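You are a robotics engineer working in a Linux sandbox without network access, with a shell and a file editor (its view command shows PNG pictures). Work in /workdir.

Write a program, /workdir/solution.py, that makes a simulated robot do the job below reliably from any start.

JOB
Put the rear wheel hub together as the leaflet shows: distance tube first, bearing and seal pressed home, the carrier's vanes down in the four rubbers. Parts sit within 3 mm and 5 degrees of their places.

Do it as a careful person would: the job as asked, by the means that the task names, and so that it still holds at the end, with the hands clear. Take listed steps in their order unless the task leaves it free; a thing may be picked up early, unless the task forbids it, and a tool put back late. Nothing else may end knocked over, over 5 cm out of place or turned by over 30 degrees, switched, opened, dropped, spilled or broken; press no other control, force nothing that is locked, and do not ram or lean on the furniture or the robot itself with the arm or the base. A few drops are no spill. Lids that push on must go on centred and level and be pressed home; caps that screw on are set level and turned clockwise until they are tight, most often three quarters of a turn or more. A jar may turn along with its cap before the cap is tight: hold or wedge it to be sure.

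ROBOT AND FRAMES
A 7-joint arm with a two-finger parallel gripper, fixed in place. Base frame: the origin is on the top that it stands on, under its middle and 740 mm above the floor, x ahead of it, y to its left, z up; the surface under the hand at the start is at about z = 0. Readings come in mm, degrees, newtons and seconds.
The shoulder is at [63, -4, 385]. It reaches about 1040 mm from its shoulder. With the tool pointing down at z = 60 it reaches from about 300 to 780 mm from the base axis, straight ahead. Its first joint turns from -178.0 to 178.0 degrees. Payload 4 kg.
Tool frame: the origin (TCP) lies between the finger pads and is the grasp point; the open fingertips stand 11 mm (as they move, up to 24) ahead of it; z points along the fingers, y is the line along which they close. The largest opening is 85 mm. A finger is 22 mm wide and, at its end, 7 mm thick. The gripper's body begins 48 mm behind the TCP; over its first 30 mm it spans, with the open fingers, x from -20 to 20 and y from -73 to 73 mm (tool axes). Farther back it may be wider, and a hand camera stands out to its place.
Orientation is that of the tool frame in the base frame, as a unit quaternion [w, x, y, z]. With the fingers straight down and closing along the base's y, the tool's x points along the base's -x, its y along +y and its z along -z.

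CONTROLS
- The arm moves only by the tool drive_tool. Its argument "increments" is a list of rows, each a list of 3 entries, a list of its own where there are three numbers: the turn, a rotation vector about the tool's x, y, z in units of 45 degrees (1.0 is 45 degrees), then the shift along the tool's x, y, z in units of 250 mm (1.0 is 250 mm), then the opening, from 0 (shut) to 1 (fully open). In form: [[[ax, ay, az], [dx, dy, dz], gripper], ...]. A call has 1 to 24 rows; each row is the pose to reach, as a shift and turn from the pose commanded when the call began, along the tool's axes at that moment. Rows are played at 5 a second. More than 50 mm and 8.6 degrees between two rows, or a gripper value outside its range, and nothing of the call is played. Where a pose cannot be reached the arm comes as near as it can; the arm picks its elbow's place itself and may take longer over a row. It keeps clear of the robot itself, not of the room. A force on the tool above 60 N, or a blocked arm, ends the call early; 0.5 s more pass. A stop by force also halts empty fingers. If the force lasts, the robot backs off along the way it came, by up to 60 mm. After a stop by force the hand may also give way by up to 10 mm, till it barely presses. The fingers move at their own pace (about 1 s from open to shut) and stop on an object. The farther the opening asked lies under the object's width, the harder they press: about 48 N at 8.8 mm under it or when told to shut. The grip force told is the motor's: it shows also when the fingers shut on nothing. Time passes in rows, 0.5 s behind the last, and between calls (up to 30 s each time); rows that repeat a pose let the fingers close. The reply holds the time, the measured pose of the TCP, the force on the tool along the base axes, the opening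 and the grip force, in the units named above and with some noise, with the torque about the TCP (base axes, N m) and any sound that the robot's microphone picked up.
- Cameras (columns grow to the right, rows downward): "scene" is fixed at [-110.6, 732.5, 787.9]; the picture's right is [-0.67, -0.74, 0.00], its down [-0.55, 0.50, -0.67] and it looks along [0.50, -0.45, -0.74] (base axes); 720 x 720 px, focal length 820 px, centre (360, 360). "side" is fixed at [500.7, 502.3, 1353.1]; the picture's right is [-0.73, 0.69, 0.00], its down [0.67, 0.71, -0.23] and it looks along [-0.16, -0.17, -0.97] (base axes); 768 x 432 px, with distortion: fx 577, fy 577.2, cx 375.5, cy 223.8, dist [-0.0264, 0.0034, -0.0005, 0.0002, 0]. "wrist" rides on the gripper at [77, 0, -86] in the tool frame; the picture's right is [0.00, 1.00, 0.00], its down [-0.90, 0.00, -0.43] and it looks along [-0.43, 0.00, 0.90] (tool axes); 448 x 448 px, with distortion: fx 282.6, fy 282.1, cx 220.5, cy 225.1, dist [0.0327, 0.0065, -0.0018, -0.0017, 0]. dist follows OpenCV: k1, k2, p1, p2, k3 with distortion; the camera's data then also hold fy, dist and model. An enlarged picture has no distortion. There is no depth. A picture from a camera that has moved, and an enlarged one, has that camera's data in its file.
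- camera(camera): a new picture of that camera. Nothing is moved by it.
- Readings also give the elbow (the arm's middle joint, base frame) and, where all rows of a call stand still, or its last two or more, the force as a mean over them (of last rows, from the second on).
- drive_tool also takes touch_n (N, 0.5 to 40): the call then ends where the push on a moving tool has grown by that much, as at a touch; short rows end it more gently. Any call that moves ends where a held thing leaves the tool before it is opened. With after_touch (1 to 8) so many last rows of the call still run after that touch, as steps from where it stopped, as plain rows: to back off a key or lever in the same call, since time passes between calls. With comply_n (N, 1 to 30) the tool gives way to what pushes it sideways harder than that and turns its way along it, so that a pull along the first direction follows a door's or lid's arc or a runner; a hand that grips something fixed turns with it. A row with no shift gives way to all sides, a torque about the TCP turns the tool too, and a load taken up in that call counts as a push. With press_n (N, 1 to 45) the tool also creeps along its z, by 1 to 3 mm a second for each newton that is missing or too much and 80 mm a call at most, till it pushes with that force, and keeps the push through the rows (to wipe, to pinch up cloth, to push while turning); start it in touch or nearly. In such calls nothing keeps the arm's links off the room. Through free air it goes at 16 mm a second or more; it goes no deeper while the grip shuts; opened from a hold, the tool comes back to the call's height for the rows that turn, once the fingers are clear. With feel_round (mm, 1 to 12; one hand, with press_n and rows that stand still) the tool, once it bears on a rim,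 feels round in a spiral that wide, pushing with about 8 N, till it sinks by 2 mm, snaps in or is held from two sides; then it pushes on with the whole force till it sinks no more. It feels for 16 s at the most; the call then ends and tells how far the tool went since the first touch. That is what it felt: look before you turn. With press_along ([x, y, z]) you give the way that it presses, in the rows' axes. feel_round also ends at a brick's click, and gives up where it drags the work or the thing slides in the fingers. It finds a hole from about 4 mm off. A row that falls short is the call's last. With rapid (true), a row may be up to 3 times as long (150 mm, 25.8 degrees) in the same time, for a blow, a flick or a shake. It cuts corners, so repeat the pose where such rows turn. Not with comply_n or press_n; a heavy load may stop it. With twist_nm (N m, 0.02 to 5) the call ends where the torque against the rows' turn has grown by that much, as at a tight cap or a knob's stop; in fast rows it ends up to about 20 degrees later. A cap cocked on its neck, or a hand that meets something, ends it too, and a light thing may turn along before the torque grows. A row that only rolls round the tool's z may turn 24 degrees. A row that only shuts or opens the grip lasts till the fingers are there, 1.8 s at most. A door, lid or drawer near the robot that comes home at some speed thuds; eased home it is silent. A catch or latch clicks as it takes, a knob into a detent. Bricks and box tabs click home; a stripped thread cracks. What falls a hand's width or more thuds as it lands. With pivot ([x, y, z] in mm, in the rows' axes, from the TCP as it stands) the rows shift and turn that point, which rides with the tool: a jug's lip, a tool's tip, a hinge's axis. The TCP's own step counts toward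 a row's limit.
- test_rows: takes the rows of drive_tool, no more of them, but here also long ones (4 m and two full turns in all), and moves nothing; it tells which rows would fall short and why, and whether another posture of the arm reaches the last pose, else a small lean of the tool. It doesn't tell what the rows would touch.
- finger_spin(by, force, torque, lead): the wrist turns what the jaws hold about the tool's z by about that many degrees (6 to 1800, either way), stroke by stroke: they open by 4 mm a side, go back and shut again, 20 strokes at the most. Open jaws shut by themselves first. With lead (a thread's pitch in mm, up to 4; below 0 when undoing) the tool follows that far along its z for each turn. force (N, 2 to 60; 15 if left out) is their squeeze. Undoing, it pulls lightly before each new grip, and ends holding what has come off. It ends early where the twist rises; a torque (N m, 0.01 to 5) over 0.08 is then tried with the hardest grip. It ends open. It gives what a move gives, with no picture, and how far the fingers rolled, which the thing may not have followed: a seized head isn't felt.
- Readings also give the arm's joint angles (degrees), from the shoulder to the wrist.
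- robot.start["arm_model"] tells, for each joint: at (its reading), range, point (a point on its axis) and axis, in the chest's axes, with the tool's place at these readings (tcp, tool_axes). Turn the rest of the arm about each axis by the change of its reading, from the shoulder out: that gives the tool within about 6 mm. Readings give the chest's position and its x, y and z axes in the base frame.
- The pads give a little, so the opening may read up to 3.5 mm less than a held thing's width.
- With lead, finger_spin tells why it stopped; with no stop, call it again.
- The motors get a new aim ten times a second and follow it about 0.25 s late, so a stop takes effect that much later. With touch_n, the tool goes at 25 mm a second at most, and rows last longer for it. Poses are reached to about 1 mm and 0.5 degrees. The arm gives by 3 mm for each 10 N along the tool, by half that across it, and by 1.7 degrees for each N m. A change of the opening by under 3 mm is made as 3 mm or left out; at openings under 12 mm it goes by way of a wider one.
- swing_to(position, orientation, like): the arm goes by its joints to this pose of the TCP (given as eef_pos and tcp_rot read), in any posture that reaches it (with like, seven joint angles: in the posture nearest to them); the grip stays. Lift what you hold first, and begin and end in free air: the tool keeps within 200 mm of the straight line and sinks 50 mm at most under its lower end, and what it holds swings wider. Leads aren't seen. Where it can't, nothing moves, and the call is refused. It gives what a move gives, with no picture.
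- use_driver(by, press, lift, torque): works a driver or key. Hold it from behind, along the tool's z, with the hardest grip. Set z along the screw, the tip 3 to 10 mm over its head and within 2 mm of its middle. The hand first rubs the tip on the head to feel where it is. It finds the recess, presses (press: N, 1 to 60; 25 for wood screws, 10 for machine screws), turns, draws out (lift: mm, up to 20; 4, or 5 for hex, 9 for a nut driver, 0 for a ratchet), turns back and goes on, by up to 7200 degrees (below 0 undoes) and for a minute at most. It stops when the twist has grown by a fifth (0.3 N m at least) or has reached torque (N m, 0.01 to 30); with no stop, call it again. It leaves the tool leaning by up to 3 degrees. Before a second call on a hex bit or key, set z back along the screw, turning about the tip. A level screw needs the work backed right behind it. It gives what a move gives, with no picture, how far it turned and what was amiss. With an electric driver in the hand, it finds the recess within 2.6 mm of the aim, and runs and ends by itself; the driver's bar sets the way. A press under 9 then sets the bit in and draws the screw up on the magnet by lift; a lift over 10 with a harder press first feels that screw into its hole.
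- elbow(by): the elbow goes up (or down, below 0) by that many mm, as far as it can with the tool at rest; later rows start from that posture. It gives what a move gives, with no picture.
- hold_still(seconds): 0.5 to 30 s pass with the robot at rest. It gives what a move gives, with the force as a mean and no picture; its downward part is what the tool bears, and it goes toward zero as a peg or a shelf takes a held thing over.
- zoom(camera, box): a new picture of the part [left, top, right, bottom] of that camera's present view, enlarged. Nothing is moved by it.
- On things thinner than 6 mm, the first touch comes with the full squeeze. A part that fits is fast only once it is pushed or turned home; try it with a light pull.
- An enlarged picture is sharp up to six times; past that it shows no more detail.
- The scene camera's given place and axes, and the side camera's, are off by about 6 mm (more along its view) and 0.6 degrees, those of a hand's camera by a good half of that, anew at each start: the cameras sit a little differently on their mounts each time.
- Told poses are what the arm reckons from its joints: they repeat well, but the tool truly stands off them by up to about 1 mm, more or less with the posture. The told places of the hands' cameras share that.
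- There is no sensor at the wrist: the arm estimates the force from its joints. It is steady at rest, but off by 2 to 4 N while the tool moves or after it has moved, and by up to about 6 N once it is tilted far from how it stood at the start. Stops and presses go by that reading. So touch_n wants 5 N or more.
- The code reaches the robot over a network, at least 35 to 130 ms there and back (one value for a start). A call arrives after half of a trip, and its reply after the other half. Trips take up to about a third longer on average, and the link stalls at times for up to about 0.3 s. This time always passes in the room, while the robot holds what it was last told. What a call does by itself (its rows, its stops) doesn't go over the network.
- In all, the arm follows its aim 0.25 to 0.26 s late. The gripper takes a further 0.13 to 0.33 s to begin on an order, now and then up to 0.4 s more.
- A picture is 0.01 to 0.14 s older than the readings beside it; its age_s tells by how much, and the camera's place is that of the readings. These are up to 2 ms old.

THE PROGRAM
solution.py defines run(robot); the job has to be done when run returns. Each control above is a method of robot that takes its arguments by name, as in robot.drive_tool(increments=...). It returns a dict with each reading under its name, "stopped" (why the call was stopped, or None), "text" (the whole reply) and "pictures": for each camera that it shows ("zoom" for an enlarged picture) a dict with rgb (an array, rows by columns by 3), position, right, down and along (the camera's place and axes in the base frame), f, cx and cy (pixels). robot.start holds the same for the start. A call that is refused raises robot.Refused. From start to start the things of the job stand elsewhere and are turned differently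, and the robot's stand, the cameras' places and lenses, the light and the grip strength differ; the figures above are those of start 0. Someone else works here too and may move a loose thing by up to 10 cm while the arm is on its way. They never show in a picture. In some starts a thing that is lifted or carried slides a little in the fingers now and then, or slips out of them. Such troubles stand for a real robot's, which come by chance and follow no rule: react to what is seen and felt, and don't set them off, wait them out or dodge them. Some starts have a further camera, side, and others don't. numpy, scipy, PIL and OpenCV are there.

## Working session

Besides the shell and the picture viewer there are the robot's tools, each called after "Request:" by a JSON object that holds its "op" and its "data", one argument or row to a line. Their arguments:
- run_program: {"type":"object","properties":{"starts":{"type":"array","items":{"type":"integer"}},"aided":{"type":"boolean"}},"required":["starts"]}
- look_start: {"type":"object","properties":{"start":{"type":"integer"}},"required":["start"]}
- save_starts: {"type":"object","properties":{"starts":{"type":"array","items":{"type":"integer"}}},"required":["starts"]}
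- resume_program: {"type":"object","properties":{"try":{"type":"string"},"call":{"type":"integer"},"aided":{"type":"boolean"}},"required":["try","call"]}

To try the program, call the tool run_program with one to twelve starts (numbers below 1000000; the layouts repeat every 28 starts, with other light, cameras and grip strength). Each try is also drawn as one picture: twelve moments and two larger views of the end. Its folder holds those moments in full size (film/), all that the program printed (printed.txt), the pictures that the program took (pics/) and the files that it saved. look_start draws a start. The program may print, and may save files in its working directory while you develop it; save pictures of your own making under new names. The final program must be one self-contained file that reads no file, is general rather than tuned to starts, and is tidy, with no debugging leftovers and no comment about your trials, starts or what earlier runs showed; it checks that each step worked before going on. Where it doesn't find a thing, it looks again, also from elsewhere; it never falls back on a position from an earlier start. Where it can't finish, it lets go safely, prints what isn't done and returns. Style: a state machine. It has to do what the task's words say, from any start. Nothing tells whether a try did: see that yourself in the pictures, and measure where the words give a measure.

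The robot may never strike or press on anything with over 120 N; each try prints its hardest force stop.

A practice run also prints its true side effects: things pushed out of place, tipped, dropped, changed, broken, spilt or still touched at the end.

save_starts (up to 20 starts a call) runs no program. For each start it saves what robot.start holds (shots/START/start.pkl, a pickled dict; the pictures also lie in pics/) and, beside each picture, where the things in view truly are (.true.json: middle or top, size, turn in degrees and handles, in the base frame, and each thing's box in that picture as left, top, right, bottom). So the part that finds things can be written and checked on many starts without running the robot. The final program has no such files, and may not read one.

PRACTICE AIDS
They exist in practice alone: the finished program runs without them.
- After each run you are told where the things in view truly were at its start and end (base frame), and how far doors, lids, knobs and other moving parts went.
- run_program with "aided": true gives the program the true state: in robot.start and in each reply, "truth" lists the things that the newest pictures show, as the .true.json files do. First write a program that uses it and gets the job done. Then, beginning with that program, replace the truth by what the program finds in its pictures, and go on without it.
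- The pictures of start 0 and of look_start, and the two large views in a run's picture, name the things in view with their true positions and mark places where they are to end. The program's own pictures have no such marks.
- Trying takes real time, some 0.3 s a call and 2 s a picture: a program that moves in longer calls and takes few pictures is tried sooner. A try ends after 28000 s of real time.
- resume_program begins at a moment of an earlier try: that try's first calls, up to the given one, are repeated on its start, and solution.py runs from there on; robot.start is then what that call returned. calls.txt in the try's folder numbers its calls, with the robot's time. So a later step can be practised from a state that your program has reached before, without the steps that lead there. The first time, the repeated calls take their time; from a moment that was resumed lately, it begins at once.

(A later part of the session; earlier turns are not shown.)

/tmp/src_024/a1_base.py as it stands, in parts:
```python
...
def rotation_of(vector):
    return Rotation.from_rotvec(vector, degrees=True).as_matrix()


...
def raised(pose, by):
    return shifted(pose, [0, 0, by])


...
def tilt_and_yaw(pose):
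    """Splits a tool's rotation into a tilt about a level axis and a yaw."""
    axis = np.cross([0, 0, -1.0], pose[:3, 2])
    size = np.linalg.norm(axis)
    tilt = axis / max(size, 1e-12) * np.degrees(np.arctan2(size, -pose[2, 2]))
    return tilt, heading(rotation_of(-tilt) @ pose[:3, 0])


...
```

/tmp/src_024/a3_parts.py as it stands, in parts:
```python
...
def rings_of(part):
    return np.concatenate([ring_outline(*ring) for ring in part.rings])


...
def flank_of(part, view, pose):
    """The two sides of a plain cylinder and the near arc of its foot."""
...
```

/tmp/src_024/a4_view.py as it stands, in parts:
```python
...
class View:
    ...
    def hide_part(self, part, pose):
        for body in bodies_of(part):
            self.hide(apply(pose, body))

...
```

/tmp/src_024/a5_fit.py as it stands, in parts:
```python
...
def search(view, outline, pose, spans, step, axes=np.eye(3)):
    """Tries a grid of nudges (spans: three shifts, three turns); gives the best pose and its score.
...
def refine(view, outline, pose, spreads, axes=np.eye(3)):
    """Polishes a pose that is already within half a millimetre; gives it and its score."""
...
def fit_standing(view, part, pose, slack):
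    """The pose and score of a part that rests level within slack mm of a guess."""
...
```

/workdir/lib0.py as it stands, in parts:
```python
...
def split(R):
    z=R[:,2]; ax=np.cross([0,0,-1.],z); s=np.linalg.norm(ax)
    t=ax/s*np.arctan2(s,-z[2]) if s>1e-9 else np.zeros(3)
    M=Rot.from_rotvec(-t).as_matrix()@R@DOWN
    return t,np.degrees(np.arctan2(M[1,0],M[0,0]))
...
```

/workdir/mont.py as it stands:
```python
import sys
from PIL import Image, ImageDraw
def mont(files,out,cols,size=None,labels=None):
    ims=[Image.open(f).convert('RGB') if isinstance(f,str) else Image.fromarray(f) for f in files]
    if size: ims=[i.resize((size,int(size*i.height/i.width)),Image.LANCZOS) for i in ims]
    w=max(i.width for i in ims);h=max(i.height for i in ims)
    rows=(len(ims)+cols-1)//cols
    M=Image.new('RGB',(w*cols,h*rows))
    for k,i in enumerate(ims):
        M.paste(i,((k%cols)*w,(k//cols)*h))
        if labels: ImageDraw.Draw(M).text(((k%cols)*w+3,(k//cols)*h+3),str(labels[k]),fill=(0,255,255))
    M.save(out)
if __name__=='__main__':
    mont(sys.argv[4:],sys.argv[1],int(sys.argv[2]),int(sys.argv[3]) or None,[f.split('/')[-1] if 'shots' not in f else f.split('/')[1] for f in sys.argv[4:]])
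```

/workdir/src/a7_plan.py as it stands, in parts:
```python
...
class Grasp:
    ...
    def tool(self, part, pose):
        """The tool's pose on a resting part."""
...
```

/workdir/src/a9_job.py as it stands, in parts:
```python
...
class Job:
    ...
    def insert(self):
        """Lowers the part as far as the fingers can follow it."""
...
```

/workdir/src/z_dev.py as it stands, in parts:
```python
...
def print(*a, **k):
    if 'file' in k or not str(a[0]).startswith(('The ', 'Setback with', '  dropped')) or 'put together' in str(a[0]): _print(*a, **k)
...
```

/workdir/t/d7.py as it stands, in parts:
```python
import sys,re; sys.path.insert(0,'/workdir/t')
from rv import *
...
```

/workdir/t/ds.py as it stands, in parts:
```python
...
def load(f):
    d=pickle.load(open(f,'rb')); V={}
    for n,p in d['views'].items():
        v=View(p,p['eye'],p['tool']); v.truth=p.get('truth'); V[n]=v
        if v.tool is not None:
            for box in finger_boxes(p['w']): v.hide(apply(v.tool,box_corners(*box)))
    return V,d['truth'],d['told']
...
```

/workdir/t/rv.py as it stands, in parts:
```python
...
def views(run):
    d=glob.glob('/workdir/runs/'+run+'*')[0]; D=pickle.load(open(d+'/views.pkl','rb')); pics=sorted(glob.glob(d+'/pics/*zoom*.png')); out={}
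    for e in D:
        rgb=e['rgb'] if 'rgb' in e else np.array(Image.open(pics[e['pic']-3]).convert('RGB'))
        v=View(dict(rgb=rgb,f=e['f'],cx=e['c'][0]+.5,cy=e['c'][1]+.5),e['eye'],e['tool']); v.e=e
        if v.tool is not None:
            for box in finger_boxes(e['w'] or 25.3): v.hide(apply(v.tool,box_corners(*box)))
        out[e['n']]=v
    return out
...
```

Request:
{"op": "resume_program", "data": {
  "try": "026_start66",
  "call": 478,
  "aided": true
}}

```text
start 66: the program ran to its end; ended at 776 s after 96 calls; force stops 0; side effects: hub collar is still touched; picture: runs/028_start66/film.png
truly, at the start (base frame, mm): rear wheel hub middle [427.0, -270.0, 39.0], turned 175.0 degrees; long distance tube middle [328.0, -425.0, 28.0], turned -81.0 degrees; sprocket carrier middle [667.0, -178.0, 27.0], turned -67.0 degrees; gold axle collar middle [608.0, -381.0, 13.0], turned 89.0 degrees; black damper rubber middle [266.0, -350.0, 14.0], turned -165.0 degrees; black damper rubber middle [265.0, -270.0, 14.0], turned -95.0 degrees; black damper rubber middle [205.0, -193.0, 14.0], turned -66.0 degrees; black damper rubber middle [194.0, -37.0, 14.0], turned 83.0 degrees; wheel bearing middle [671.0, -355.0, 6.0], turned -54.0 degrees; brown dust seal middle [429.0, -398.0, 5.0], turned 17.0 degrees
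truly, at the end (base frame, mm): rear wheel hub middle [427.0, -270.0, 39.0], turned 175.0 degrees; long distance tube middle [427.0, -270.0, 42.0], turned -48.0 degrees; sprocket carrier middle [428.0, -271.0, 93.0], turned -95.0 degrees; gold axle collar middle [429.0, -272.0, 138.0], turned 84.0 degrees; black damper rubber middle [424.0, -311.0, 72.0], turned -95.0 degrees; black damper rubber middle [467.0, -274.0, 72.0], turned -5.0 degrees; black damper rubber middle [431.0, -230.0, 72.0], turned 85.0 degrees; black damper rubber middle [387.0, -267.0, 72.0], turned 175.0 degrees; wheel bearing middle [427.0, -270.0, 76.0], turned -58.0 degrees; brown dust seal middle [428.0, -271.0, 120.0], turned 58.0 degrees; leaflet middle [469.0, 67.0, 133.0], turned 5.0 degrees
yaw -34.6602173782712 lean 0.3622190115800788
 0.0  0.0 | at  0.2 -0.1 >  0.6  0.0 left 7.0 STOP
 0.0  0.6 | at -0.0  0.6 >  0.2  0.6 left 6.6 STOP
 0.6  0.0 | at  1.3  0.2 >  0.7  0.2 left 7.1 STOP
-0.6  0.0 | at -1.3  0.9 > -1.0  0.3 left -0.2 
 0.0 -0.6 | at -0.5 -0.6 > -0.2 -0.5 left 6.5 STOP
 0.6  0.6 | at  0.3  0.7 >  0.7  0.7 left 7.2 STOP
-0.6  0.6 | at -0.3  1.3 > -0.7  0.8 left 6.2 STOP
 0.6 -0.6 | at  0.3 -0.4 >  0.8 -0.5 left 6.9 STOP
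-0.6 -0.6 | at -0.6 -0.7 > -1.1  0.2 left -0.1 
-1.2  0.0 | at -1.4  0.1 > -1.3  0.3 left -0.5 
 0.0 -1.2 | at -0.2 -1.3 >  0.1 -1.2 left 6.9 STOP
 0.0  1.2 | at -0.4  1.1 >  0.2  0.9 left 6.9 STOP
 1.2  0.0 | at  1.1  0.4 >  1.1  0.2 left 7.2 STOP
-1.2  0.6 | at -1.3  0.5 > -0.9  0.6 left 0.2 
 0.6 -1.2 | at  0.7 -1.1 >  0.8 -1.2 left 7.5 STOP
 0.6  1.2 | at  0.3  1.4 >  0.8  1.0 left 7.3 STOP
 1.2  0.6 | at  1.5  0.9 >  1.1  0.9 left 7.9 STOP
-1.2 -0.6 | at -1.3 -0.8 > -0.7 -0.1 left 5.6 STOP
-0.6 -1.2 | at -0.6 -1.5 > -0.9 -0.3 left 6.0 STOP
-0.6  1.2 | at -1.0  1.1 > -0.6  0.7 left 6.3 STOP
 1.2 -0.6 | at  1.6 -0.2 >  1.2  0.1 left 7.6 STOP
[('gold axle collar', [429.0, -272.0, 138.0], 0)]
```

Request:
{"op": "resume_program", "data": {
  "try": "026_start61",
  "call": 453,
  "aided": true
}}

```text
start 61: the program ran to its end; ended at 704 s after 81 calls; force stops 0; side effects: hub collar is still touched; picture: runs/029_start61/film.png
truly, at the start (base frame, mm): rear wheel hub middle [416.0, -252.0, 39.0], turned 10.0 degrees; long distance tube middle [507.0, -418.0, 28.0], turned -135.0 degrees; sprocket carrier middle [628.0, -260.0, 27.0], turned 69.0 degrees; gold axle collar middle [335.0, -386.0, 13.0], turned -41.0 degrees; black damper rubber middle [239.0, -214.0, 14.0], turned 67.0 degrees; black damper rubber middle [179.0, -391.0, 14.0], turned 86.0 degrees; black damper rubber middle [505.0, -106.0, 14.0], turned 97.0 degrees; black damper rubber middle [372.0, -92.0, 14.0], turned 165.0 degrees; wheel bearing middle [577.0, -399.0, 6.0], turned 40.0 degrees; brown dust seal middle [795.0, -399.0, 5.0], turned -123.0 degrees
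truly, at the end (base frame, mm): rear wheel hub middle [416.0, -252.0, 39.0], turned 10.0 degrees; long distance tube middle [416.0, -252.0, 42.0], turned -125.0 degrees; sprocket carrier middle [416.0, -252.0, 93.0], turned 99.0 degrees; gold axle collar middle [418.0, -254.0, 139.0], turned -17.0 degrees; black damper rubber middle [456.0, -246.0, 72.0], turned 9.0 degrees; black damper rubber middle [423.0, -292.0, 72.0], turned -80.0 degrees; black damper rubber middle [410.0, -212.0, 72.0], turned 99.0 degrees; black damper rubber middle [377.0, -259.0, 72.0], turned -170.0 degrees; wheel bearing middle [416.0, -252.0, 76.0], turned 94.0 degrees; brown dust seal middle [416.0, -252.0, 120.0], turned -131.0 degrees; leaflet middle [422.0, 84.0, 133.0], turned -4.0 degrees
yaw -35.16619425085225 lean 0.3624755207311625
 0.0  0.0 | at  0.0  0.0 > -0.3 -0.1 left 5.9 STOP
 0.0  0.6 | at -0.3  0.9 > -0.5  0.9 left 6.4 STOP
 0.6  0.0 | at  0.4 -0.4 > -0.4 -0.4 left 6.1 STOP
-0.6  0.0 | at -0.5 -0.3 > -0.6  0.1 left 5.5 STOP
 0.0 -0.6 | at -1.0 -0.1 > -0.5 -0.5 left 6.3 STOP
 0.6  0.6 | at  0.8  0.3 >  0.5  0.3 left 6.8 STOP
-0.6  0.6 | at -0.7  0.3 > -0.1  0.4 left 6.1 STOP
 0.6 -0.6 | at  0.5 -0.7 > -0.1 -0.6 left 6.4 STOP
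-0.6 -0.6 | at -0.2 -0.6 > -0.4 -0.5 left 6.4 STOP
-1.2  0.0 | at -1.2  0.4 > -0.4  0.4 left 0.0 
 0.0 -1.2 | at  0.2 -1.0 >  0.0 -0.7 left 6.7 STOP
 0.0  1.2 | at  0.2  1.3 >  0.3  1.1 left 6.8 STOP
 1.2  0.0 | at  1.4 -0.2 >  1.1 -0.1 left 7.5 STOP
-1.2  0.6 | at -0.8  0.9 > -1.0  0.3 left 0.0 
 0.6 -1.2 | at  1.0 -1.0 >  0.4 -0.9 left 7.3 STOP
 0.6  1.2 | at  0.6  0.8 >  0.6  0.8 left 7.1 STOP
 1.2  0.6 | at  1.0  0.6 >  0.6  0.5 left 7.0 STOP
-1.2 -0.6 | at -0.9 -0.4 > -0.8 -0.2 left 0.0 
-0.6 -1.2 | at -0.8 -1.2 > -0.7 -0.4 left 6.3 STOP
-0.6  1.2 | at -0.8  1.3 > -0.5  0.7 left 6.3 STOP
 1.2 -0.6 | at  1.1 -0.3 >  0.6 -0.4 left 7.1 STOP
[('gold axle collar', [418.0, -254.0, 139.0], 0)]
```

Request:
{"op": "resume_program", "data": {
  "try": "026_start62",
  "call": 461,
  "aided": true
}}

```text
start 62: the program ran to its end; ended at 720 s after 86 calls; force stops 0; side effects: hub collar is still touched; picture: runs/030_start62/film.png
truly, at the start (base frame, mm): rear wheel hub middle [452.0, 167.0, 39.0], turned 35.0 degrees; long distance tube middle [643.0, 165.0, 28.0], turned -109.0 degrees; sprocket carrier middle [612.0, 392.0, 27.0], turned -42.0 degrees; gold axle collar middle [295.0, -172.0, 13.0], turned 97.0 degrees; black damper rubber middle [310.0, 48.0, 14.0], turned -157.0 degrees; black damper rubber middle [427.0, -104.0, 14.0], turned -172.0 degrees; black damper rubber middle [468.0, -38.0, 14.0], turned 43.0 degrees; black damper rubber middle [343.0, -124.0, 14.0], turned 43.0 degrees; wheel bearing middle [630.0, 236.0, 6.0], turned -16.0 degrees; brown dust seal middle [601.0, 128.0, 5.0], turned 135.0 degrees
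truly, at the end (base frame, mm): rear wheel hub middle [453.0, 167.0, 39.0], turned 35.0 degrees; long distance tube middle [452.0, 167.0, 42.0], turned -89.0 degrees; sprocket carrier middle [453.0, 168.0, 93.0], turned -56.0 degrees; gold axle collar middle [455.0, 168.0, 139.0], turned 147.0 degrees; black damper rubber middle [430.0, 200.0, 72.0], turned 125.0 degrees; black damper rubber middle [476.0, 134.0, 72.0], turned -55.0 degrees; black damper rubber middle [486.0, 190.0, 72.0], turned 34.0 degrees; black damper rubber middle [420.0, 144.0, 72.0], turned -145.0 degrees; wheel bearing middle [453.0, 167.0, 76.0], turned -29.0 degrees; brown dust seal middle [453.0, 168.0, 120.0], turned 147.0 degrees; leaflet middle [235.0, 303.0, 133.0], turned 57.0 degrees
yaw 19.716869733004323 lean 5.127690719596211
 0.0  0.0 | at -0.4  0.0 > -0.0  0.2 left -0.2 
 0.0  0.6 | at  0.1  1.0 > -0.3  0.6 left 0.2 
 0.6  0.0 | at  0.8  0.1 > -0.1  0.3 left 6.2 STOP
-0.6  0.0 | at -0.3  0.3 > -0.8  0.3 left 0.0 
 0.0 -0.6 | at  0.5 -1.5 > -0.0 -0.7 left 6.9 STOP
 0.6  0.6 | at  0.6  0.3 >  0.5  0.1 left 6.6 STOP
-0.6  0.6 | at -0.5  0.3 > -0.2  0.2 left 0.0 
 0.6 -0.6 | at  0.6 -0.9 >  0.6 -0.8 left 7.4 STOP
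-0.6 -0.6 | at -0.4 -0.8 > -0.2 -0.5 left 6.6 STOP
-1.2  0.0 | at -1.1  0.3 > -0.8  0.3 left 0.7 
 0.0 -1.2 | at  0.2 -1.0 > -0.1 -0.5 left 6.8 STOP
 0.0  1.2 | at  0.4  1.4 > -0.5  0.8 left 6.3 STOP
 1.2  0.0 | at  1.2  0.4 >  1.0 -0.5 left 7.8 STOP
-1.2  0.6 | at -0.8  0.8 > -1.0  0.7 left -0.2 
 0.6 -1.2 | at  0.5 -1.3 >  0.0 -1.2 left 7.4 STOP
 0.6  1.2 | at  0.8  1.3 >  0.3  1.3 left 7.0 STOP
 1.2  0.6 | at  1.3  0.6 >  0.9  0.6 left 7.5 STOP
-1.2 -0.6 | at -1.0 -0.6 > -0.8 -0.1 left 6.3 STOP
-0.6 -1.2 | at -1.0 -1.2 > -0.3 -2.0 left 8.2 STOP
-0.6  1.2 | at -0.2  1.2 > -0.7  0.8 left -0.4 
 1.2 -0.6 | at  1.1 -0.6 >  0.9 -0.4 left 7.6 STOP
[('gold axle collar', [455.0, 168.0, 139.0], 1)]
```

Request:
{"op": "resume_program", "data": {
  "try": "026_start63",
  "call": 435,
  "aided": true
}}

```text
start 63: the program ran to its end; ended at 668 s after 79 calls; force stops 0; side effects: hub collar is still touched; picture: runs/031_start63/film.png
truly, at the start (base frame, mm): rear wheel hub middle [460.0, 113.0, 39.0], turned 144.0 degrees; long distance tube middle [586.0, 192.0, 28.0], turned 124.0 degrees; sprocket carrier middle [705.0, 407.0, 27.0], turned 78.0 degrees; gold axle collar middle [499.0, -36.0, 13.0], turned -25.0 degrees; black damper rubber middle [376.0, 211.0, 14.0], turned -56.0 degrees; black damper rubber middle [381.0, -132.0, 14.0], turned 129.0 degrees; black damper rubber middle [585.0, 70.0, 14.0], turned 139.0 degrees; black damper rubber middle [311.0, 7.0, 14.0], turned -49.0 degrees; wheel bearing middle [596.0, 312.0, 6.0], turned 32.0 degrees; brown dust seal middle [504.0, 322.0, 5.0], turned -60.0 degrees; leaflet middle [265.0, 370.0, 133.0], turned 48.0 degrees
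truly, at the end (base frame, mm): rear wheel hub middle [460.0, 113.0, 39.0], turned 144.0 degrees; long distance tube middle [460.0, 113.0, 42.0], turned 114.0 degrees; sprocket carrier middle [461.0, 114.0, 93.0], turned 54.0 degrees; gold axle collar middle [462.0, 113.0, 139.0], turned -15.0 degrees; black damper rubber middle [493.0, 90.0, 72.0], turned -35.0 degrees; black damper rubber middle [428.0, 137.0, 72.0], turned 144.0 degrees; black damper rubber middle [436.0, 81.0, 72.0], turned -126.0 degrees; wheel bearing middle [460.0, 113.0, 76.0], turned 42.0 degrees; brown dust seal middle [461.0, 114.0, 120.0], turned -81.0 degrees; leaflet middle [265.0, 370.0, 133.0], turned 48.0 degrees
yaw 8.718303256788511 lean 0.1620742527712207
 0.0  0.0 | at  0.1  0.1 > -0.1  0.2 left 5.8 STOP
 0.0  0.6 | at  0.1  1.0 >  0.4  0.9 left 6.8 STOP
 0.6  0.0 | at  0.2 -0.0 >  0.6  0.3 left 6.5 STOP
-0.6  0.0 | at -0.7  0.0 > -0.7  0.2 left -0.2 
 0.0 -0.6 | at  0.1 -0.8 > -0.4 -0.6 left 5.8 STOP
 0.6  0.6 | at  0.6  0.7 >  0.6  0.5 left 6.7 STOP
-0.6  0.6 | at -0.4  0.6 > -0.6  0.4 left 5.7 STOP
 0.6 -0.6 | at  1.0 -0.6 >  0.5 -0.5 left 6.7 STOP
-0.6 -0.6 | at -0.7 -0.5 > -0.2 -0.2 left 5.5 STOP
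-1.2  0.0 | at -1.5 -0.3 > -1.1  0.1 left 0.5 
 0.0 -1.2 | at -0.3 -1.5 > -0.1 -1.1 left 6.7 STOP
 0.0  1.2 | at  0.4  1.1 > -0.1  0.6 left 6.4 STOP
 1.2  0.0 | at  0.8  0.9 >  0.8  0.8 left 7.1 STOP
-1.2  0.6 | at -1.3  0.7 > -0.7  0.4 left 5.8 STOP
 0.6 -1.2 | at  0.6 -0.9 > -0.0 -0.8 left 6.6 STOP
 0.6  1.2 | at  0.9  1.5 >  0.6  1.3 left 7.3 STOP
 1.2  0.6 | at  1.6  0.7 >  1.2  0.3 left 7.4 STOP
-1.2 -0.6 | at -0.5 -0.7 > -0.5 -0.4 left -0.5 
-0.6 -1.2 | at -0.8 -1.5 > -0.1 -1.2 left 6.5 STOP
-0.6  1.2 | at -0.4  0.9 > -0.5  0.5 left 6.0 STOP
 1.2 -0.6 | at  1.0 -0.9 >  1.0 -0.7 left 7.0 STOP
[('gold axle collar', [462.0, 113.0, 139.0], 1)]
```

```bash
cd /workdir && python3 mont.py /tmp/m.png 3 448 runs/026_start66/f082*.jpg runs/026_start66/f083*.jpg runs/026_start61/f083*.jpg
```

```text
(no output)
```

View /tmp/m.png

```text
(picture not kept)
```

```bash
cd /workdir && cat > t/bias.py <<'E'
import sys; sys.path.insert(0,'/workdir/t')
from rv import *
for run in sorted(glob.glob('/workdir/runs/026_*')+glob.glob('/workdir/runs/025_*')):
    r=os.path.basename(run)
    D=pickle.load(open(run+'/views.pkl','rb'))
    ks=[i for i,e in enumerate(D[:-1]) if e['tag']=='held_collar' and D[i+1]['tag']=='standing_carrier' and D[i+1]['pic']==e['pic']]
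    if not ks: continue
    V=views(r+'/../'+r); k=ks[0]; v=V[D[k]['n']]; col=D[k]['pose']; car=D[k+1]['pose']
    prev=[e for e in D[:k] if e['tag']=='standing_carrier'][-1]['pose']
    pseal=[e for e in D[:k] if e['tag']=='standing_seal'][-1]['pose']
    R=rotation_of([0,0,tilt_and_yaw(v.tool)[1]]).T
    rel=lambda a,b:(R@(a-b)[:3,3])
    ax=v.tool[:3,:3]
    top,_=refine(v,rings_of(COLLAR),col,[2,2,0,0,0,0],ax)
    top3,_=refine(v,rings_of(COLLAR),col,[2,2,2,0,0,0],ax)
    fl,_=refine(v,flank_of(COLLAR,v,col),col,[2,2,0,0,0,0],ax)
    v.hide_part(COLLAR,col)
    seal,s=fit_standing(v,SEAL,raised(car,4.3),2)
    outer=replace(CAPPED_HUB,rings=((23.55,0),(34.9,-20)))
    o,so=fit_standing(v,outer,car,2)
    print(r[4:],'prev',rel(prev,car)[:2],'pseal',rel(pseal,car)[:2],'seal',rel(seal,car)[:2],'%.2f'%s,'outer',rel(o,car)[:2],'| top',rel(top,col)[:2],'top3',rel(top3,col),'flank',rel(fl,col)[:2])
E
python3 t/bias.py
```

```text
start30 prev [-0.36 -0.3 ] pseal [-0.34 -0.37] seal [-0.19 -0.05] 0.78 outer [ 1.57 -0.1 ] | top [-0.04 -0.  ] top3 [0.05 0.   0.13] flank [0.23 0.05]
start33 prev [-0.06  0.32] pseal [-0.12  0.21] seal [-0.47 -0.08] 0.77 outer [ 1.5  -0.04] | top [-0.06  0.02] top3 [-0.63  0.01 -0.78] flank [ 0.28 -0.06]
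start38 prev [-0.67 -0.09] pseal [-0.65 -0.21] seal [-0.51 -0.18] 0.77 outer [ 1.44 -0.27] | top [-0.1   0.05] top3 [-1.16  0.02 -1.48] flank [ 0.21 -0.12]
start39 prev [-0.17  0.24] pseal [-0.45  0.04] seal [-0.46 -0.15] 0.75 outer [ 1.51 -0.22] | top [-0.05  0.02] top3 [-0.32  0.   -0.34] flank [ 0.48 -0.09]
start4 prev [-1.18  0.45] pseal [-1.13  0.33] seal [-0.78 -1.25] 0.05 outer [-1.41 -1.43] | top [-0.82 -0.48] top3 [-0.6  -0.46  0.28] flank [ 0.99 -0.52]
start40 prev [1.09 0.32] pseal [0.98 0.17] seal [0.35 0.06] 0.65 outer [ 1.22 -0.13] | top [-0.04 -0.02] top3 [ 0.41 -0.06  0.22] flank [0.11 0.1 ]
start41 prev [0.68 0.02] pseal [ 0.64 -0.07] seal [0.24 0.05] 0.74 outer [0.93 0.21] | top [-0.02 -0.09] top3 [-1.25 -0.05 -0.81] flank [0.05 0.04]
start56 prev [-0.79  0.06] pseal [-0.74  0.09] seal [-0.37 -0.01] 0.81 outer [ 1.52 -0.27] | top [-0.03  0.05] top3 [-0.43  0.02 -0.47] flank [ 0.14 -0.2 ]
start57 prev [-0.65 -0.29] pseal [-0.6  -0.33] seal [-0.44 -0.15] 0.78 outer [ 1.32 -0.25] | top [-0.08  0.01] top3 [-0.23  0.02 -0.2 ] flank [ 0.29 -0.05]
start58 prev [-0.26 -0.07] pseal [-0.27 -0.17] seal [-0.26 -0.07] 0.73 outer [ 1.62 -0.05] | top [-0.03  0.01] top3 [0.16 0.01 0.25] flank [ 0.31 -0.1 ]
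start59 prev [-0.13 -0.16] pseal [-0.11 -0.05] seal [-0.18  0.01] 0.83 outer [1.62 0.01] | top [-0.03  0.04] top3 [-1.1  -0.02 -1.46] flank [ 0.05 -0.03]
start60 prev [0.31 0.13] pseal [0.29 0.08] seal [-0.25  0.07] 0.77 outer [ 0.37 -0.14] | top [0.01 0.03] top3 [-1.3   0.03 -0.89] flank [-0.08 -0.03]
start61 prev [-0.54 -0.33] pseal [-0.54 -0.35] seal [-0.28 -0.07] 0.80 outer [ 1.57 -0.08] | top [-0.06 -0.02] top3 [-0.33 -0.01 -0.41] flank [0.14 0.02]
start62 prev [-0.15 -0.13] pseal [-0.18 -0.19] seal [-0.42 -0.08] 0.79 outer [ 1.69 -0.19] | top [-0.07  0.03] top3 [-0.87 -0.   -0.94] flank [ 0.17 -0.  ]
start63 prev [-0.33  0.06] pseal [-0.33  0.01] seal [-0.29 -0.1 ] 0.79 outer [ 1.69 -0.13] | top [-0.05 -0.  ] top3 [-0.3  -0.02 -0.32] flank [ 0.22 -0.02]
start64 prev [-0.57  0.09] pseal [-0.54 -0.05] seal [-0.33 -0.14] 0.73 outer [ 1.54 -0.01] | top [-0.02  0.05] top3 [-0.6   0.02 -0.79] flank [ 0.06 -0.16]
start65 prev [-0.11 -0.21] pseal [-0.08 -0.25] seal [-0.26 -0.01] 0.77 outer [ 2.05 -0.04] | top [-0.01  0.01] top3 [0.02 0.02 0.03] flank [0.04 0.  ]
start66 prev [-0.39  0.05] pseal [-0.39 -0.02] seal [-0.37 -0.09] 0.77 outer [ 1.42 -0.1 ] | top [-0.05  0.02] top3 [-0.08  0.02 -0.04] flank [ 0.2  -0.02]
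start67 prev [-0.13 -0.46] pseal [-0.25 -0.52] seal [-0.38 -0.07] 0.77 outer [ 1.49 -0.28] | top [-0.05  0.02] top3 [-0.49 -0.01 -0.6 ] flank [0.12 0.01]
start68 prev [-0.21  0.52] pseal [-0.19  0.45] seal [-0.31 -0.05] 0.80 outer [ 2.2 -0. ] | top [-0.03 -0.03] top3 [-0.8  -0.05 -0.62] flank [0.07 0.04]
start69 prev [-0.45 -0.12] pseal [-0.39 -0.2 ] seal [0.18 0.07] 0.75 outer [ 0.03 -0.12] | top [ 0.02 -0.01] top3 [0.64 0.03 0.41] flank [-0.11  0.04]
start84 prev [-0.44 -0.19] pseal [-0.33 -0.16] seal [-0.37  0.  ] 0.82 outer [ 1.51 -0.2 ] | top [-0.09 -0.03] top3 [-0.36 -0.05 -0.35] flank [ 0.22 -0.01]
start86 prev [0.09 0.23] pseal [0.03 0.13] seal [-0.32 -0.14] 0.77 outer [ 1.67 -0.12] | top [-0.06  0.  ] top3 [-0.17  0.   -0.14] flank [ 0.19 -0.01]
```

```bash
cd /workdir && python3 - <<'E'
import glob,re,collections
S=collections.defaultdict(list)
for f in sorted(glob.glob('runs/02[0456]_*/log.txt')):
    cur=None
    for l in open(f):
        m=re.search(r'INSERT (.*) call',l)
        if m: cur=[m.group(1),[]]; continue
        if cur:
            m=re.search(r'lower left ([-\d.]+)',l)
            if m: cur[1].append(float(m.group(1)))
            elif 'LET_GO' in l or 'SETBACK' in l:
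                S[cur[0]].append((cur[1], f.split('/')[1], 'SB' if 'SETBACK' in l else '')); cur=None
for k,v in S.items():
    print(k,len(v),[x for x in v if x[0] and x[0][0]>1.5 or x[2]] if k!='collar' else '')
E
grep -h "SETBACK" runs/02[0456]_*/log.txt | sed 's/.*SETBACK //; s/[0-9.]* mm/N mm/' | cut -c1-70 | sort | uniq -c | sort -rn
```

```text
distance tube 46 []
bearing 45 [([2.5, 1.6], '025_start39', ''), ([1.9, 0.8], '025_start40', ''), ([1.6, 0.1], '025_start60', ''), ([2.3, 0.6], '026_start85', '')]
rubber 181 [([5.7, 0.0], '020_start1', ''), ([5.3, 0.2], '020_start1', ''), ([6.0, 0.4], '020_start1', ''), ([3.1, 0.5], '020_start1', ''), ([5.4, 0.1], '020_start11', ''), ([5.4, -0.1], '020_start11', ''), ([5.5, -0.2], '020_start11', ''), ([6.7, -0.0], '020_start12', ''), ([3.9, 0.1], '020_start12', ''), ([4.2, 0.4], '020_start12', ''), ([2.5, 0.0], '020_start12', ''), ([6.0, 0.8], '020_start13', ''), ([4.0, 1.8], '020_start13', ''), ([4.9, 0.0], '020_start13', ''), ([5.3, 0.2], '020_start13', ''), ([3.9, 0.2], '020_start2', ''), ([6.6, 0.8], '020_start2', ''), ([5.4, 1.4], '020_start2', ''), ([3.9, 0.3], '020_start2', ''), ([4.5, 0.4], '020_start28', ''), ([6.4, 0.1], '020_start28', ''), ([5.2, 0.3], '020_start28', ''), ([2.7, 0.4], '020_start28', ''), ([3.7, 0.9], '020_start5', ''), ([5.3, 0.4], '020_start5', ''), ([4.2, -0.1], '020_start5', ''), ([3.4, 0.5], '020_start5', ''), ([4.5, 0.0], '020_start6', ''), ([3.6, 0.2], '020_start6', ''), ([2.4, 0.1], '020_start6', ''), ([11.9, 0.0], '020_start6', ''), ([3.0, 0.1], '020_start7', ''), ([5.8, 0.1], '020_start7', ''), ([3.7, 0.4], '020_start7', ''), ([5.1, 0.1], '020_start7', ''), ([5.7, 0.2], '020_start8', ''), ([4.9, 2.0], '020_start8', ''), ([5.4, 0.4], '020_start8', ''), ([3.0, 0.4], '020_start8', ''), ([3.7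, 0.2], '020_start9', ''), ([3.9, 0.2], '020_start9', ''), ([4.9, 2.1], '020_start9', ''), ([8.4, -0.1], '020_start9', ''), ([4.4, -0.1], '024_start11', ''), ([5.8, 0.0], '024_start11', ''), ([5.1, 0.5], '024_start11', ''), ([5.7, -0.2], '024_start11', ''), ([6.5, 0.4], '024_start29', ''), ([7.7, 0.2], '024_start29', ''), ([3.9, 0.3], '024_start29', ''), ([5.4, 0.1], '024_start29', ''), ([6.0, 0.4], '024_start30', ''), ([5.8, -0.1], '024_start30', ''), ([4.7, 0.5], '024_start30', ''), ([6.3, 1.1], '024_start30', ''), ([6.7, -0.2], '024_start31', ''), ([3.5, 0.1], '024_start31', ''), ([2.7, 0.4], '024_start31', ''), ([7.1, 0.2], '024_start31', ''), ([5.0, -0.0], '024_start32', ''), ([7.1, 0.5], '024_start32', ''), ([4.8, 0.0], '024_start32', ''), ([6.0, 1.0], '024_start32', ''), ([4.9, 0.2], '024_start33', ''), ([2.3, 0.1], '024_start33', ''), ([6.0, 0.2], '024_start33', ''), ([5.0, 0.3], '024_start33', ''), ([5.3, 0.4], '024_start34', ''), ([4.6, 0.4], '024_start34', ''), ([7.1, 0.7], '024_start34', ''), ([2.7, 0.4], '024_start34', ''), ([3.4, 2.2], '024_start35', ''), ([3.4, 1.8], '024_start35', ''), ([5.6, 0.3], '024_start35', ''), ([5.5, -0.1], '024_start36', ''), ([7.5, 0.1], '024_start36', ''), ([5.0, 1.5], '024_start36', ''), ([8.5, 0.6], '024_start36', ''), ([3.0, 0.1], '024_start37', ''), ([3.5, -0.1], '024_start37', ''), ([6.0, 1.2], '024_start37', ''), ([5.8, -0.1], '024_start37', ''), ([3.5, 1.1], '024_start7', ''), ([2.8, 0.5], '024_start7', ''), ([5.1, 0.1], '024_start7', ''), ([4.1, -0.0], '024_start7', ''), ([5.9, 0.1], '025_start30', ''), ([6.2, -0.1], '025_start30', ''), ([4.4, 0.7], '025_start30', ''), ([5.5, 1.3], '025_start30', ''), ([5.1, 0.1], '025_start33', ''), ([3.2, 0.2], '025_start33', ''), ([5.9, 0.1], '025_start33', ''), ([5.5, 0.2], '025_start33',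 ''), ([6.2, 0.4], '025_start38', ''), ([4.7, 0.1], '025_start38', ''), ([11.2], '025_start38', ''), ([7.4, 0.4], '025_start38', ''), ([6.7, 0.6], '025_start39', ''), ([4.7, 0.8], '025_start39', ''), ([5.1, 0.7], '025_start39', ''), ([5.1, 1.5], '025_start39', ''), ([6.8, -0.3], '025_start4', ''), ([5.1, -0.0], '025_start4', ''), ([4.9, -0.2], '025_start4', ''), ([4.2, 0.1], '025_start4', ''), ([3.9, 0.4], '025_start40', ''), ([3.4, 0.7], '025_start40', ''), ([5.6, 0.6], '025_start40', ''), ([3.8, 0.6], '025_start40', ''), ([4.4, 0.1], '025_start41', ''), ([4.1, 0.4], '025_start41', ''), ([2.3, 0.7], '025_start41', ''), ([8.5, -0.0], '025_start41', ''), ([4.9, 0.2], '025_start56', ''), ([4.7, 0.1], '025_start56', ''), ([3.9, 0.2], '025_start56', ''), ([5.2, 0.0], '025_start56', ''), ([4.6, 0.2], '025_start57', ''), ([6.4, 0.2], '025_start57', ''), ([6.0, 0.2], '025_start57', ''), ([4.4, 0.2], '025_start57', ''), ([7.1, 0.2], '025_start58', ''), ([3.6, 0.6], '025_start58', ''), ([5.4, 0.3], '025_start58', ''), ([6.1, 0.1], '025_start58', ''), ([6.7, 0.3], '025_start59', ''), ([2.8, 0.2], '025_start59', ''), ([2.1, 0.2], '025_start59', ''), ([3.6, -0.2], '025_start59', ''), ([5.5, 0.1], '025_start60', ''), ([4.1, 0.1], '025_start60', ''), ([5.8, 0.1], '025_start60', ''), ([7.2, 0.0], '025_start60', ''), ([4.2, 0.1], '026_start61', ''), ([5.6, 0.6], '026_start61', ''), ([4.9, 0.2], '026_start61', ''), ([6.8, -0.0], '026_start61', ''), ([3.5, 0.7], '026_start62', ''), ([6.7, 0.4], '026_start62', ''), ([6.5, 0.3], '026_start62', ''), ([5.7, 0.2], '026_start62', ''), ([4.6, 0.9], '026_start63', ''), ([5.1, 0.2], '026_start63', ''), ([4.3, 0.3], '026_start63', ''), ([3.5, 0.5], '026_start63', ''), ([5.6, 0.5], '026_start64', ''), ([5.6, 0.0], '026_start64', ''), ([4.7, -0.1], '026_start64',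 ''), ([5.4, -0.1], '026_start64', ''), ([5.9, 1.4], '026_start65', ''), ([4.0, 0.2], '026_start65', ''), ([3.7, 0.1], '026_start65', ''), ([4.5, 0.7], '026_start65', ''), ([5.8, -0.2], '026_start66', ''), ([2.9, 0.1], '026_start66', ''), ([3.8, -0.1], '026_start66', ''), ([6.0, 0.4], '026_start66', ''), ([5.7, 0.0], '026_start67', ''), ([2.8, -0.2], '026_start67', ''), ([4.3, 0.4], '026_start67', ''), ([2.6, 0.8], '026_start67', ''), ([2.3, 0.6], '026_start68', ''), ([2.8, 0.2], '026_start68', ''), ([5.9, 0.1], '026_start68', ''), ([6.3, 0.2], '026_start68', ''), ([6.4, -0.2], '026_start69', ''), ([5.4, 0.3], '026_start69', ''), ([4.9, 1.7], '026_start69', ''), ([2.5, -0.1], '026_start69', ''), ([2.0, 0.4], '026_start84', ''), ([5.0, 0.5], '026_start84', ''), ([2.5, 0.4], '026_start84', ''), ([1.7, 0.3], '026_start84', ''), ([7.2, 0.4], '026_start85', ''), ([3.8, 0.7], '026_start85', ''), ([5.3, 0.5], '026_start85', ''), ([3.9, 0.1], '026_start86', ''), ([4.3, -0.0], '026_start86', ''), ([4.1, 1.5], '026_start86', ''), ([2.9, 0.2], '026_start86', '')]
sprocket carrier 45 [([20.5], '024_start30', 'SB'), ([19.6], '024_start30', 'SB'), ([14.4], '024_start30', ''), ([2.0, 1.9], '024_start36', ''), ([21.9], '025_start38', 'SB'), ([3.1, 2.7], '025_start38', ''), ([19.5], '025_start39', ''), ([2.4, 2.3], '026_start69', '')]
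dust seal 42 [([11.6], '024_start30', 'SB'), ([11.6], '024_start30', 'SB'), ([1.9, -0.2], '025_start60', '')]
collar 41 
     33 it is not in the fingers
     19 it is no longer where it was
     15 the arm fell short of a pose
     13 the rubber is nowhere to be seen
     10 the dust seal is nowhere to be seen
      8 there is no room to take it anew
      8 the distance tube is nowhere to be seen
      7 it does not go into its seat
      4 row 11 steps farther than a row can; nothing moved
      4 it stands N mm proud
      2 the hub is not where it was
      1 a move was stopped in row 9: the arm was blocked; the commanded pose i
      1 a move was stopped in row 3: the arm was blocked; the commanded pose i
```

```bash
cd /workdir && cat t/slips.py | head -30; for b in 020 024 025 026; do python3 t/slips.py $b | cut -c1-200; done
```

```text
import glob,re,sys
for f in sorted(sum([glob.glob('/workdir/runs/%s*/log.txt'%a) for a in sys.argv[1:]],[])):
    L=open(f).read().split('\n')
    for i,l in enumerate(L):
        if 'not in the fingers' in l:
            part=[x for x in L[:i] if re.match(r' *[\d.]+ TAKE',x)][-1]
            st=[x for x in L[:i] if re.match(r' *[\d.]+ [A-Z]{4}',x)][-1]
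            g=[x for x in L[:i] if ' grip (' in x][-1]
            at=[x for x in L[max(0,i-3):i+4] if re.search(r'w [\d.]+ \[',x)]
            name=part.split()[2:-2]
            nxt=[re.sub(r' +',' ',x) for x in L[i:] if re.search(r'(fit_standing|blob) '+' '.join(name),x) and 'tilt' in x and abs(float(re.search(r'err \[ *(-?[\d.]+)',x).group(1)))<6][:1]
            print(f.split('/')[-2],l.split()[0],' '.join(name),st.split()[1],'t+%.1f'%(float(l.split()[0])-float(part.split()[0])),re.search(r'f \d+',g).group(0),at and re.search(r'\[.*\]',at[0][at[0].rfind('w '):]).group(0),'->',nxt and (re.search(r'\[.*?\]',nxt[0]).group(0),re.search(r'tilt \d+',nxt[0]).group(0)))
020_start11 118.3 bearing CARRY t+5.1 f 37 [593.3, 99.5, 176.5] -> ('[593.7 100. 12. ]', 'tilt 0')
020_start11 452.3 rubber CARRY t+5.2 f 36 [331.7, -141.3, 205.4] -> ('[ 288. -223.4 28. ]', 'tilt 90')
020_start4 67.5 distance tube CARRY t+4.8 f 38 [721.4, -386.7, 157.4] -> []
020_start5 425.0 sprocket carrier CARRY t+5.0 f 42 [629.3, -260.9, 206.9] -> ('[ 574.9 -325.4 54. ]', 'tilt 0')
024_start11 117.0 bearing CARRY t+5.1 f 37 [592.8, 99.6, 154.2] -> ('[600.8 85.3 12. ]', 'tilt 0')
024_start30 317.9 rubber ALIGN t+7.2 f 47 [355.2, 131.7, 204.7] -> ('[ 294.7 -172.2 28. ]', 'tilt 0')
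024_start30 355.4 rubber TAKE t+3.4 f 46 [294.6, -173.5, 53.8] -> ('[264. 129.6 28. ]', 'tilt 180')
024_start30 944.7 dust seal CARRY t+6.0 f 47 [649.4, 203.0, 204.8] -> ('[624.6 244.5 4.5]', 'tilt 0')
024_start31 243.0 rubber CARRY t+4.8 f 41 [485.2, 376.6, 173.2] -> ('[646.4 154.2 28. ]', 'tilt 0')
024_start35 238.3 rubber CARRY t+4.6 f 40 [379.6, -130.9, 175.7] -> ('[310.8 7.1 28. ]', 'tilt 0')
024_start36 451.4 rubber ALIGN t+8.6 f 45 [484.7, 112.6, 203.6] -> ('[362.8 51.5 28. ]', 'tilt 0')
024_start37 182.2 bearing ALIGN t+9.8 f 41 [448.4, -271.4, 129.0] -> ('[ 447.7 -271.1 82. ]', 'tilt 0')
024_start4 68.2 distance tube TAKE t+3.2 f 38 [722.0, -386.5, 86.1] -> ('[ 723.1 -387.4 55. ]', 'tilt 0')
024_start4 109.2 distance tube ALIGN t+7.2 f 38 [606.0, -339.9, 206.1] -> ('[ 670.2 -401.2 10. ]', 'tilt 90')
025_start30 528.4 dust seal PARK t+7.0 f 8 [699.6, 226.6, 205.2] -> ('[691.2 220. 4.5]', 'tilt 180')
025_start30 773.0 dust seal PARK t+7.3 f 7 [676.5, 155.0, 299.4] -> ('[700.2 178. 4.5]', 'tilt 0')
025_start38 534.6 rubber ALIGN t+7.5 f 37 [331.1, -271.0, 205.4] -> ('[ 263.4 -208.4 15.4]', 'tilt 90')
025_start38 600.6 rubber PARK t+6.8 f 36 [238.0, -243.8, 205.4] -> ('[ 255.1 -165.6 28. ]', 'tilt 180')
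025_start38 1188.7 dust seal CARRY t+4.9 f 37 [416.4, -400.8, 171.6] -> ('[ 406.5 -393.7 4.5]', 'tilt 180')
025_start38 1250.4 dust seal PARK t+15.4 f 6 [509.0, -409.2, 300.4] -> ('[ 578.5 -308.7 4.5]', 'tilt 0')
025_start39 244.2 rubber CARRY t+5.0 f 36 [369.2, 8.0, 193.3] -> ('[ 331.5 -143.9 28. ]', 'tilt 0')
025_start39 634.0 dust seal CARRY t+4.9 f 6 [776.8, 313.1, 154.7] -> ('[775.6 316.4 4.5]', 'tilt 0')
025_start56 243.0 rubber CARRY t+5.3 f 42 [551.1, 347.2, 208.1] -> ('[294.8 81.9 28. ]', 'tilt 0')
025_start56 694.5 sprocket carrier TAKE t+3.6 f 41 [112.3, 305.5, 79.0] -> ('[110.5 303.9 54. ]', 'tilt 0')
025_start57 120.0 bearing CARRY t+4.7 f 46 [571.5, -243.1, 167.6] -> ('[ 574.3 -241.1 12. ]', 'tilt 0')
025_start57 156.9 bearing CARRY t+4.7 f 47 [573.4, -240.3, 148.5] -> ('[ 577.3 -241.2 12. ]', 'tilt 0')
025_start57 544.1 sprocket carrier CARRY t+6.2 f 48 [783.0, -185.3, 206.1] -> ('[ 833.9 -202.4 54. ]', 'tilt 0')
026_start64 388.2 rubber ALIGN t+8.1 f 42 [411.2, 109.2, 203.2] -> ('[ 324.3 -110.7 28. ]', 'tilt 0')
026_start64 514.1 rubber CARRY t+5.3 f 26 [439.5, 87.1, 134.5] -> ('[423.3 106.6 15.4]', 'tilt 90')
026_start85 297.6 rubber CARRY t+5.6 f 50 [409.4, -146.9, 203.8] -> ('[ 253.9 -201.5 28. ]', 'tilt 0')
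026_start85 489.8 rubber PARK t+14.7 f 29 [613.9, -214.3, 158.5] -> []
026_start86 176.9 rubber CARRY t+4.0 f 43 [467.9, -86.8, 106.1] -> ('[382.6 -51.5 28. ]', 'tilt 0')
026_start86 461.2 sprocket carrier TAKE t+3.5 f 42 [628.2, 331.3, 78.2] -> ('[627.9 332.9 54. ]', 'tilt 0')
```

```bash
cd /workdir && awk '$1>425 && $1<495' runs/026_start85/log.txt | grep -v "^stopped" | cut -c1-180 | head -50
```

```text
 425.8    settle res [-0.1 -0.3  0.1] [-0.1  0.1 -0.2]
 428.3    lower left 9.7 push 0.7 at [ 440.5 -257.9  114.8] off [0.  0.1] stopped in row 10: the force o
 430.9    press (28,) z 109.5 push 26.9  
 432.3 INSPECT_HUB rubber call 317
 436.5    travel [ 383.7 -262.5  299.7] y-39.0 l14.7 q [-34  13   6 116  -3  37   3]
 436.5    fit_standing hub [ 422.2 -293.8   78. ] y-27.2 l0.0 moved [ 0.1 -0.1  0. ] s0.61 err [ 0.2 -0.8  0. ] yaw -27.0 tilt 0 f060
 436.5    turn -27.2 s0.87
 436.5    filled_pockets {1, 2, 3} [(-0.01, 0.04), (-1.68, -1.64), (-1.58, -1.67), (-1.5, -1.49)]
 436.5 TICK_OFF rubber call 320
 436.5 FIND_PART rubber call 320
 438.5    travel [ 466.6 -108.7  299.4] y-14.8 l0.2 q [-17  22  -3 100   1  58  -1]
 438.5    note wrist [('rubb', 0.65, 379, -80), ('rubb', 0.61, 378, -80), ('rubb', 0.45, 369, -69)]
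 438.5    fit_standing rubber [375.6 -82.5  15.4] y-53.3 l90.0 moved [-3.6 -1.8  0. ] s0.89 err [ 1.2 -0.3  0.4] yaw 128.0 tilt 90 f061
 438.5    fit_standing rubber [374.8 -82.1  15.4] y-53.0 l90.0 moved [-3.4 -1.5  0. ] s0.56 err [0.4 0.1 0.4] yaw 128.0 tilt 90 f062
 438.5    fit_standing rubber [370.5 -71.3  28. ] y141.0 l0.0 moved [ 1.1 -1.4  0. ] s0.20 err [ 4.5 -0.3 -1. ] yaw 128.0 tilt 90 f063
 441.6    travel [ 426.7 -151.   299.8] y-53.0 l0.2 q [-17  19   7 105  -3  57 -27]
 441.6    fit_standing rubber [375.5 -82.9  15.4] y-53.1 l90.0 moved [-0.1 -0.4  0. ] s0.88 err [ 1.1 -0.7  0.4] yaw 128.0 tilt 90 f064
 441.6    fit_standing rubber [375.  -82.1  15.4] y-53.1 l90.0 moved [ 0.1 -0.1  0. ] s0.60 err [0.6 0.  0.4] yaw 128.0 tilt 90 f065
 441.6    bridge [ 0.6 -0.8 -0. ] [(1219, 0.1), (1116, 0.69)]  tilt 90
 441.6 PLAN_GRASP rubber call 327
 447.0    travel [327.5 -59.5 299.7] y97.9 l15.1 q [-46  11 -22 120 -10  59 128]
 451.5    travel [ 407.2 -145.   299.3] y-22.6 l9.8 q [-24  10  -1 118   0  42   1]
 451.5    grasp yaw -53 pitch 37 tipping -90 w 73 aside 0 direct 0 t0.0 gaps -3 11 solid 5
 451.5 PLAN_PARKING rubber call 331
 454.8    travel [ 356.1 -182.3  300.1] y46.2 l15.0 q [-56  14 -13 115 -15  52  99]
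 458.5    travel [ 384.5 -262.8  299.9] y-39.0 l14.6 q [-33  13   7 116  -3  37   3]
 458.5    parking [ 622.2 -218.8   14. ] up [0. 0. 1.] of 124 strain 0.0 t0.1 gaps 49 61 solid 27
 458.5 APPROACH rubber call 335
 464.1    travel [371.8 -78.   86.9] y-53.0 l37.3 q [-27  56   2  99 -18  61 -10]
 466.1    settle res [ 0.1 -0.1  0.4] [-0.1 -0.1 -0.1]
 468.7    lower left 0.4 push 1.2 at [372.  -78.8  54.6] off [-0.4 -0. ] 
 472.7    settle res [-0.5 -0.6 -0.2] [ 0.2  0.2 -0. ]
 475.1    lower left 0.1 push 1.8 at [372.9 -78.3  23.2] off [0.5 0.5] 
 475.1 TAKE rubber call 345
 477.4    grip (65.0,) w 71.6 f 29 
 478.6 CARRY rubber call 347
 481.2 PARK rubber call 348
 489.8    ~ drive_tool heard thud
 489.8 !! SETBACK it is not in the fingers
 489.8 RECOVER rubber call 352
 491.0    grip (65.0,) w 64.5 f 0 
 492.6    grip (70.5,) w 70.4 f 0 
```

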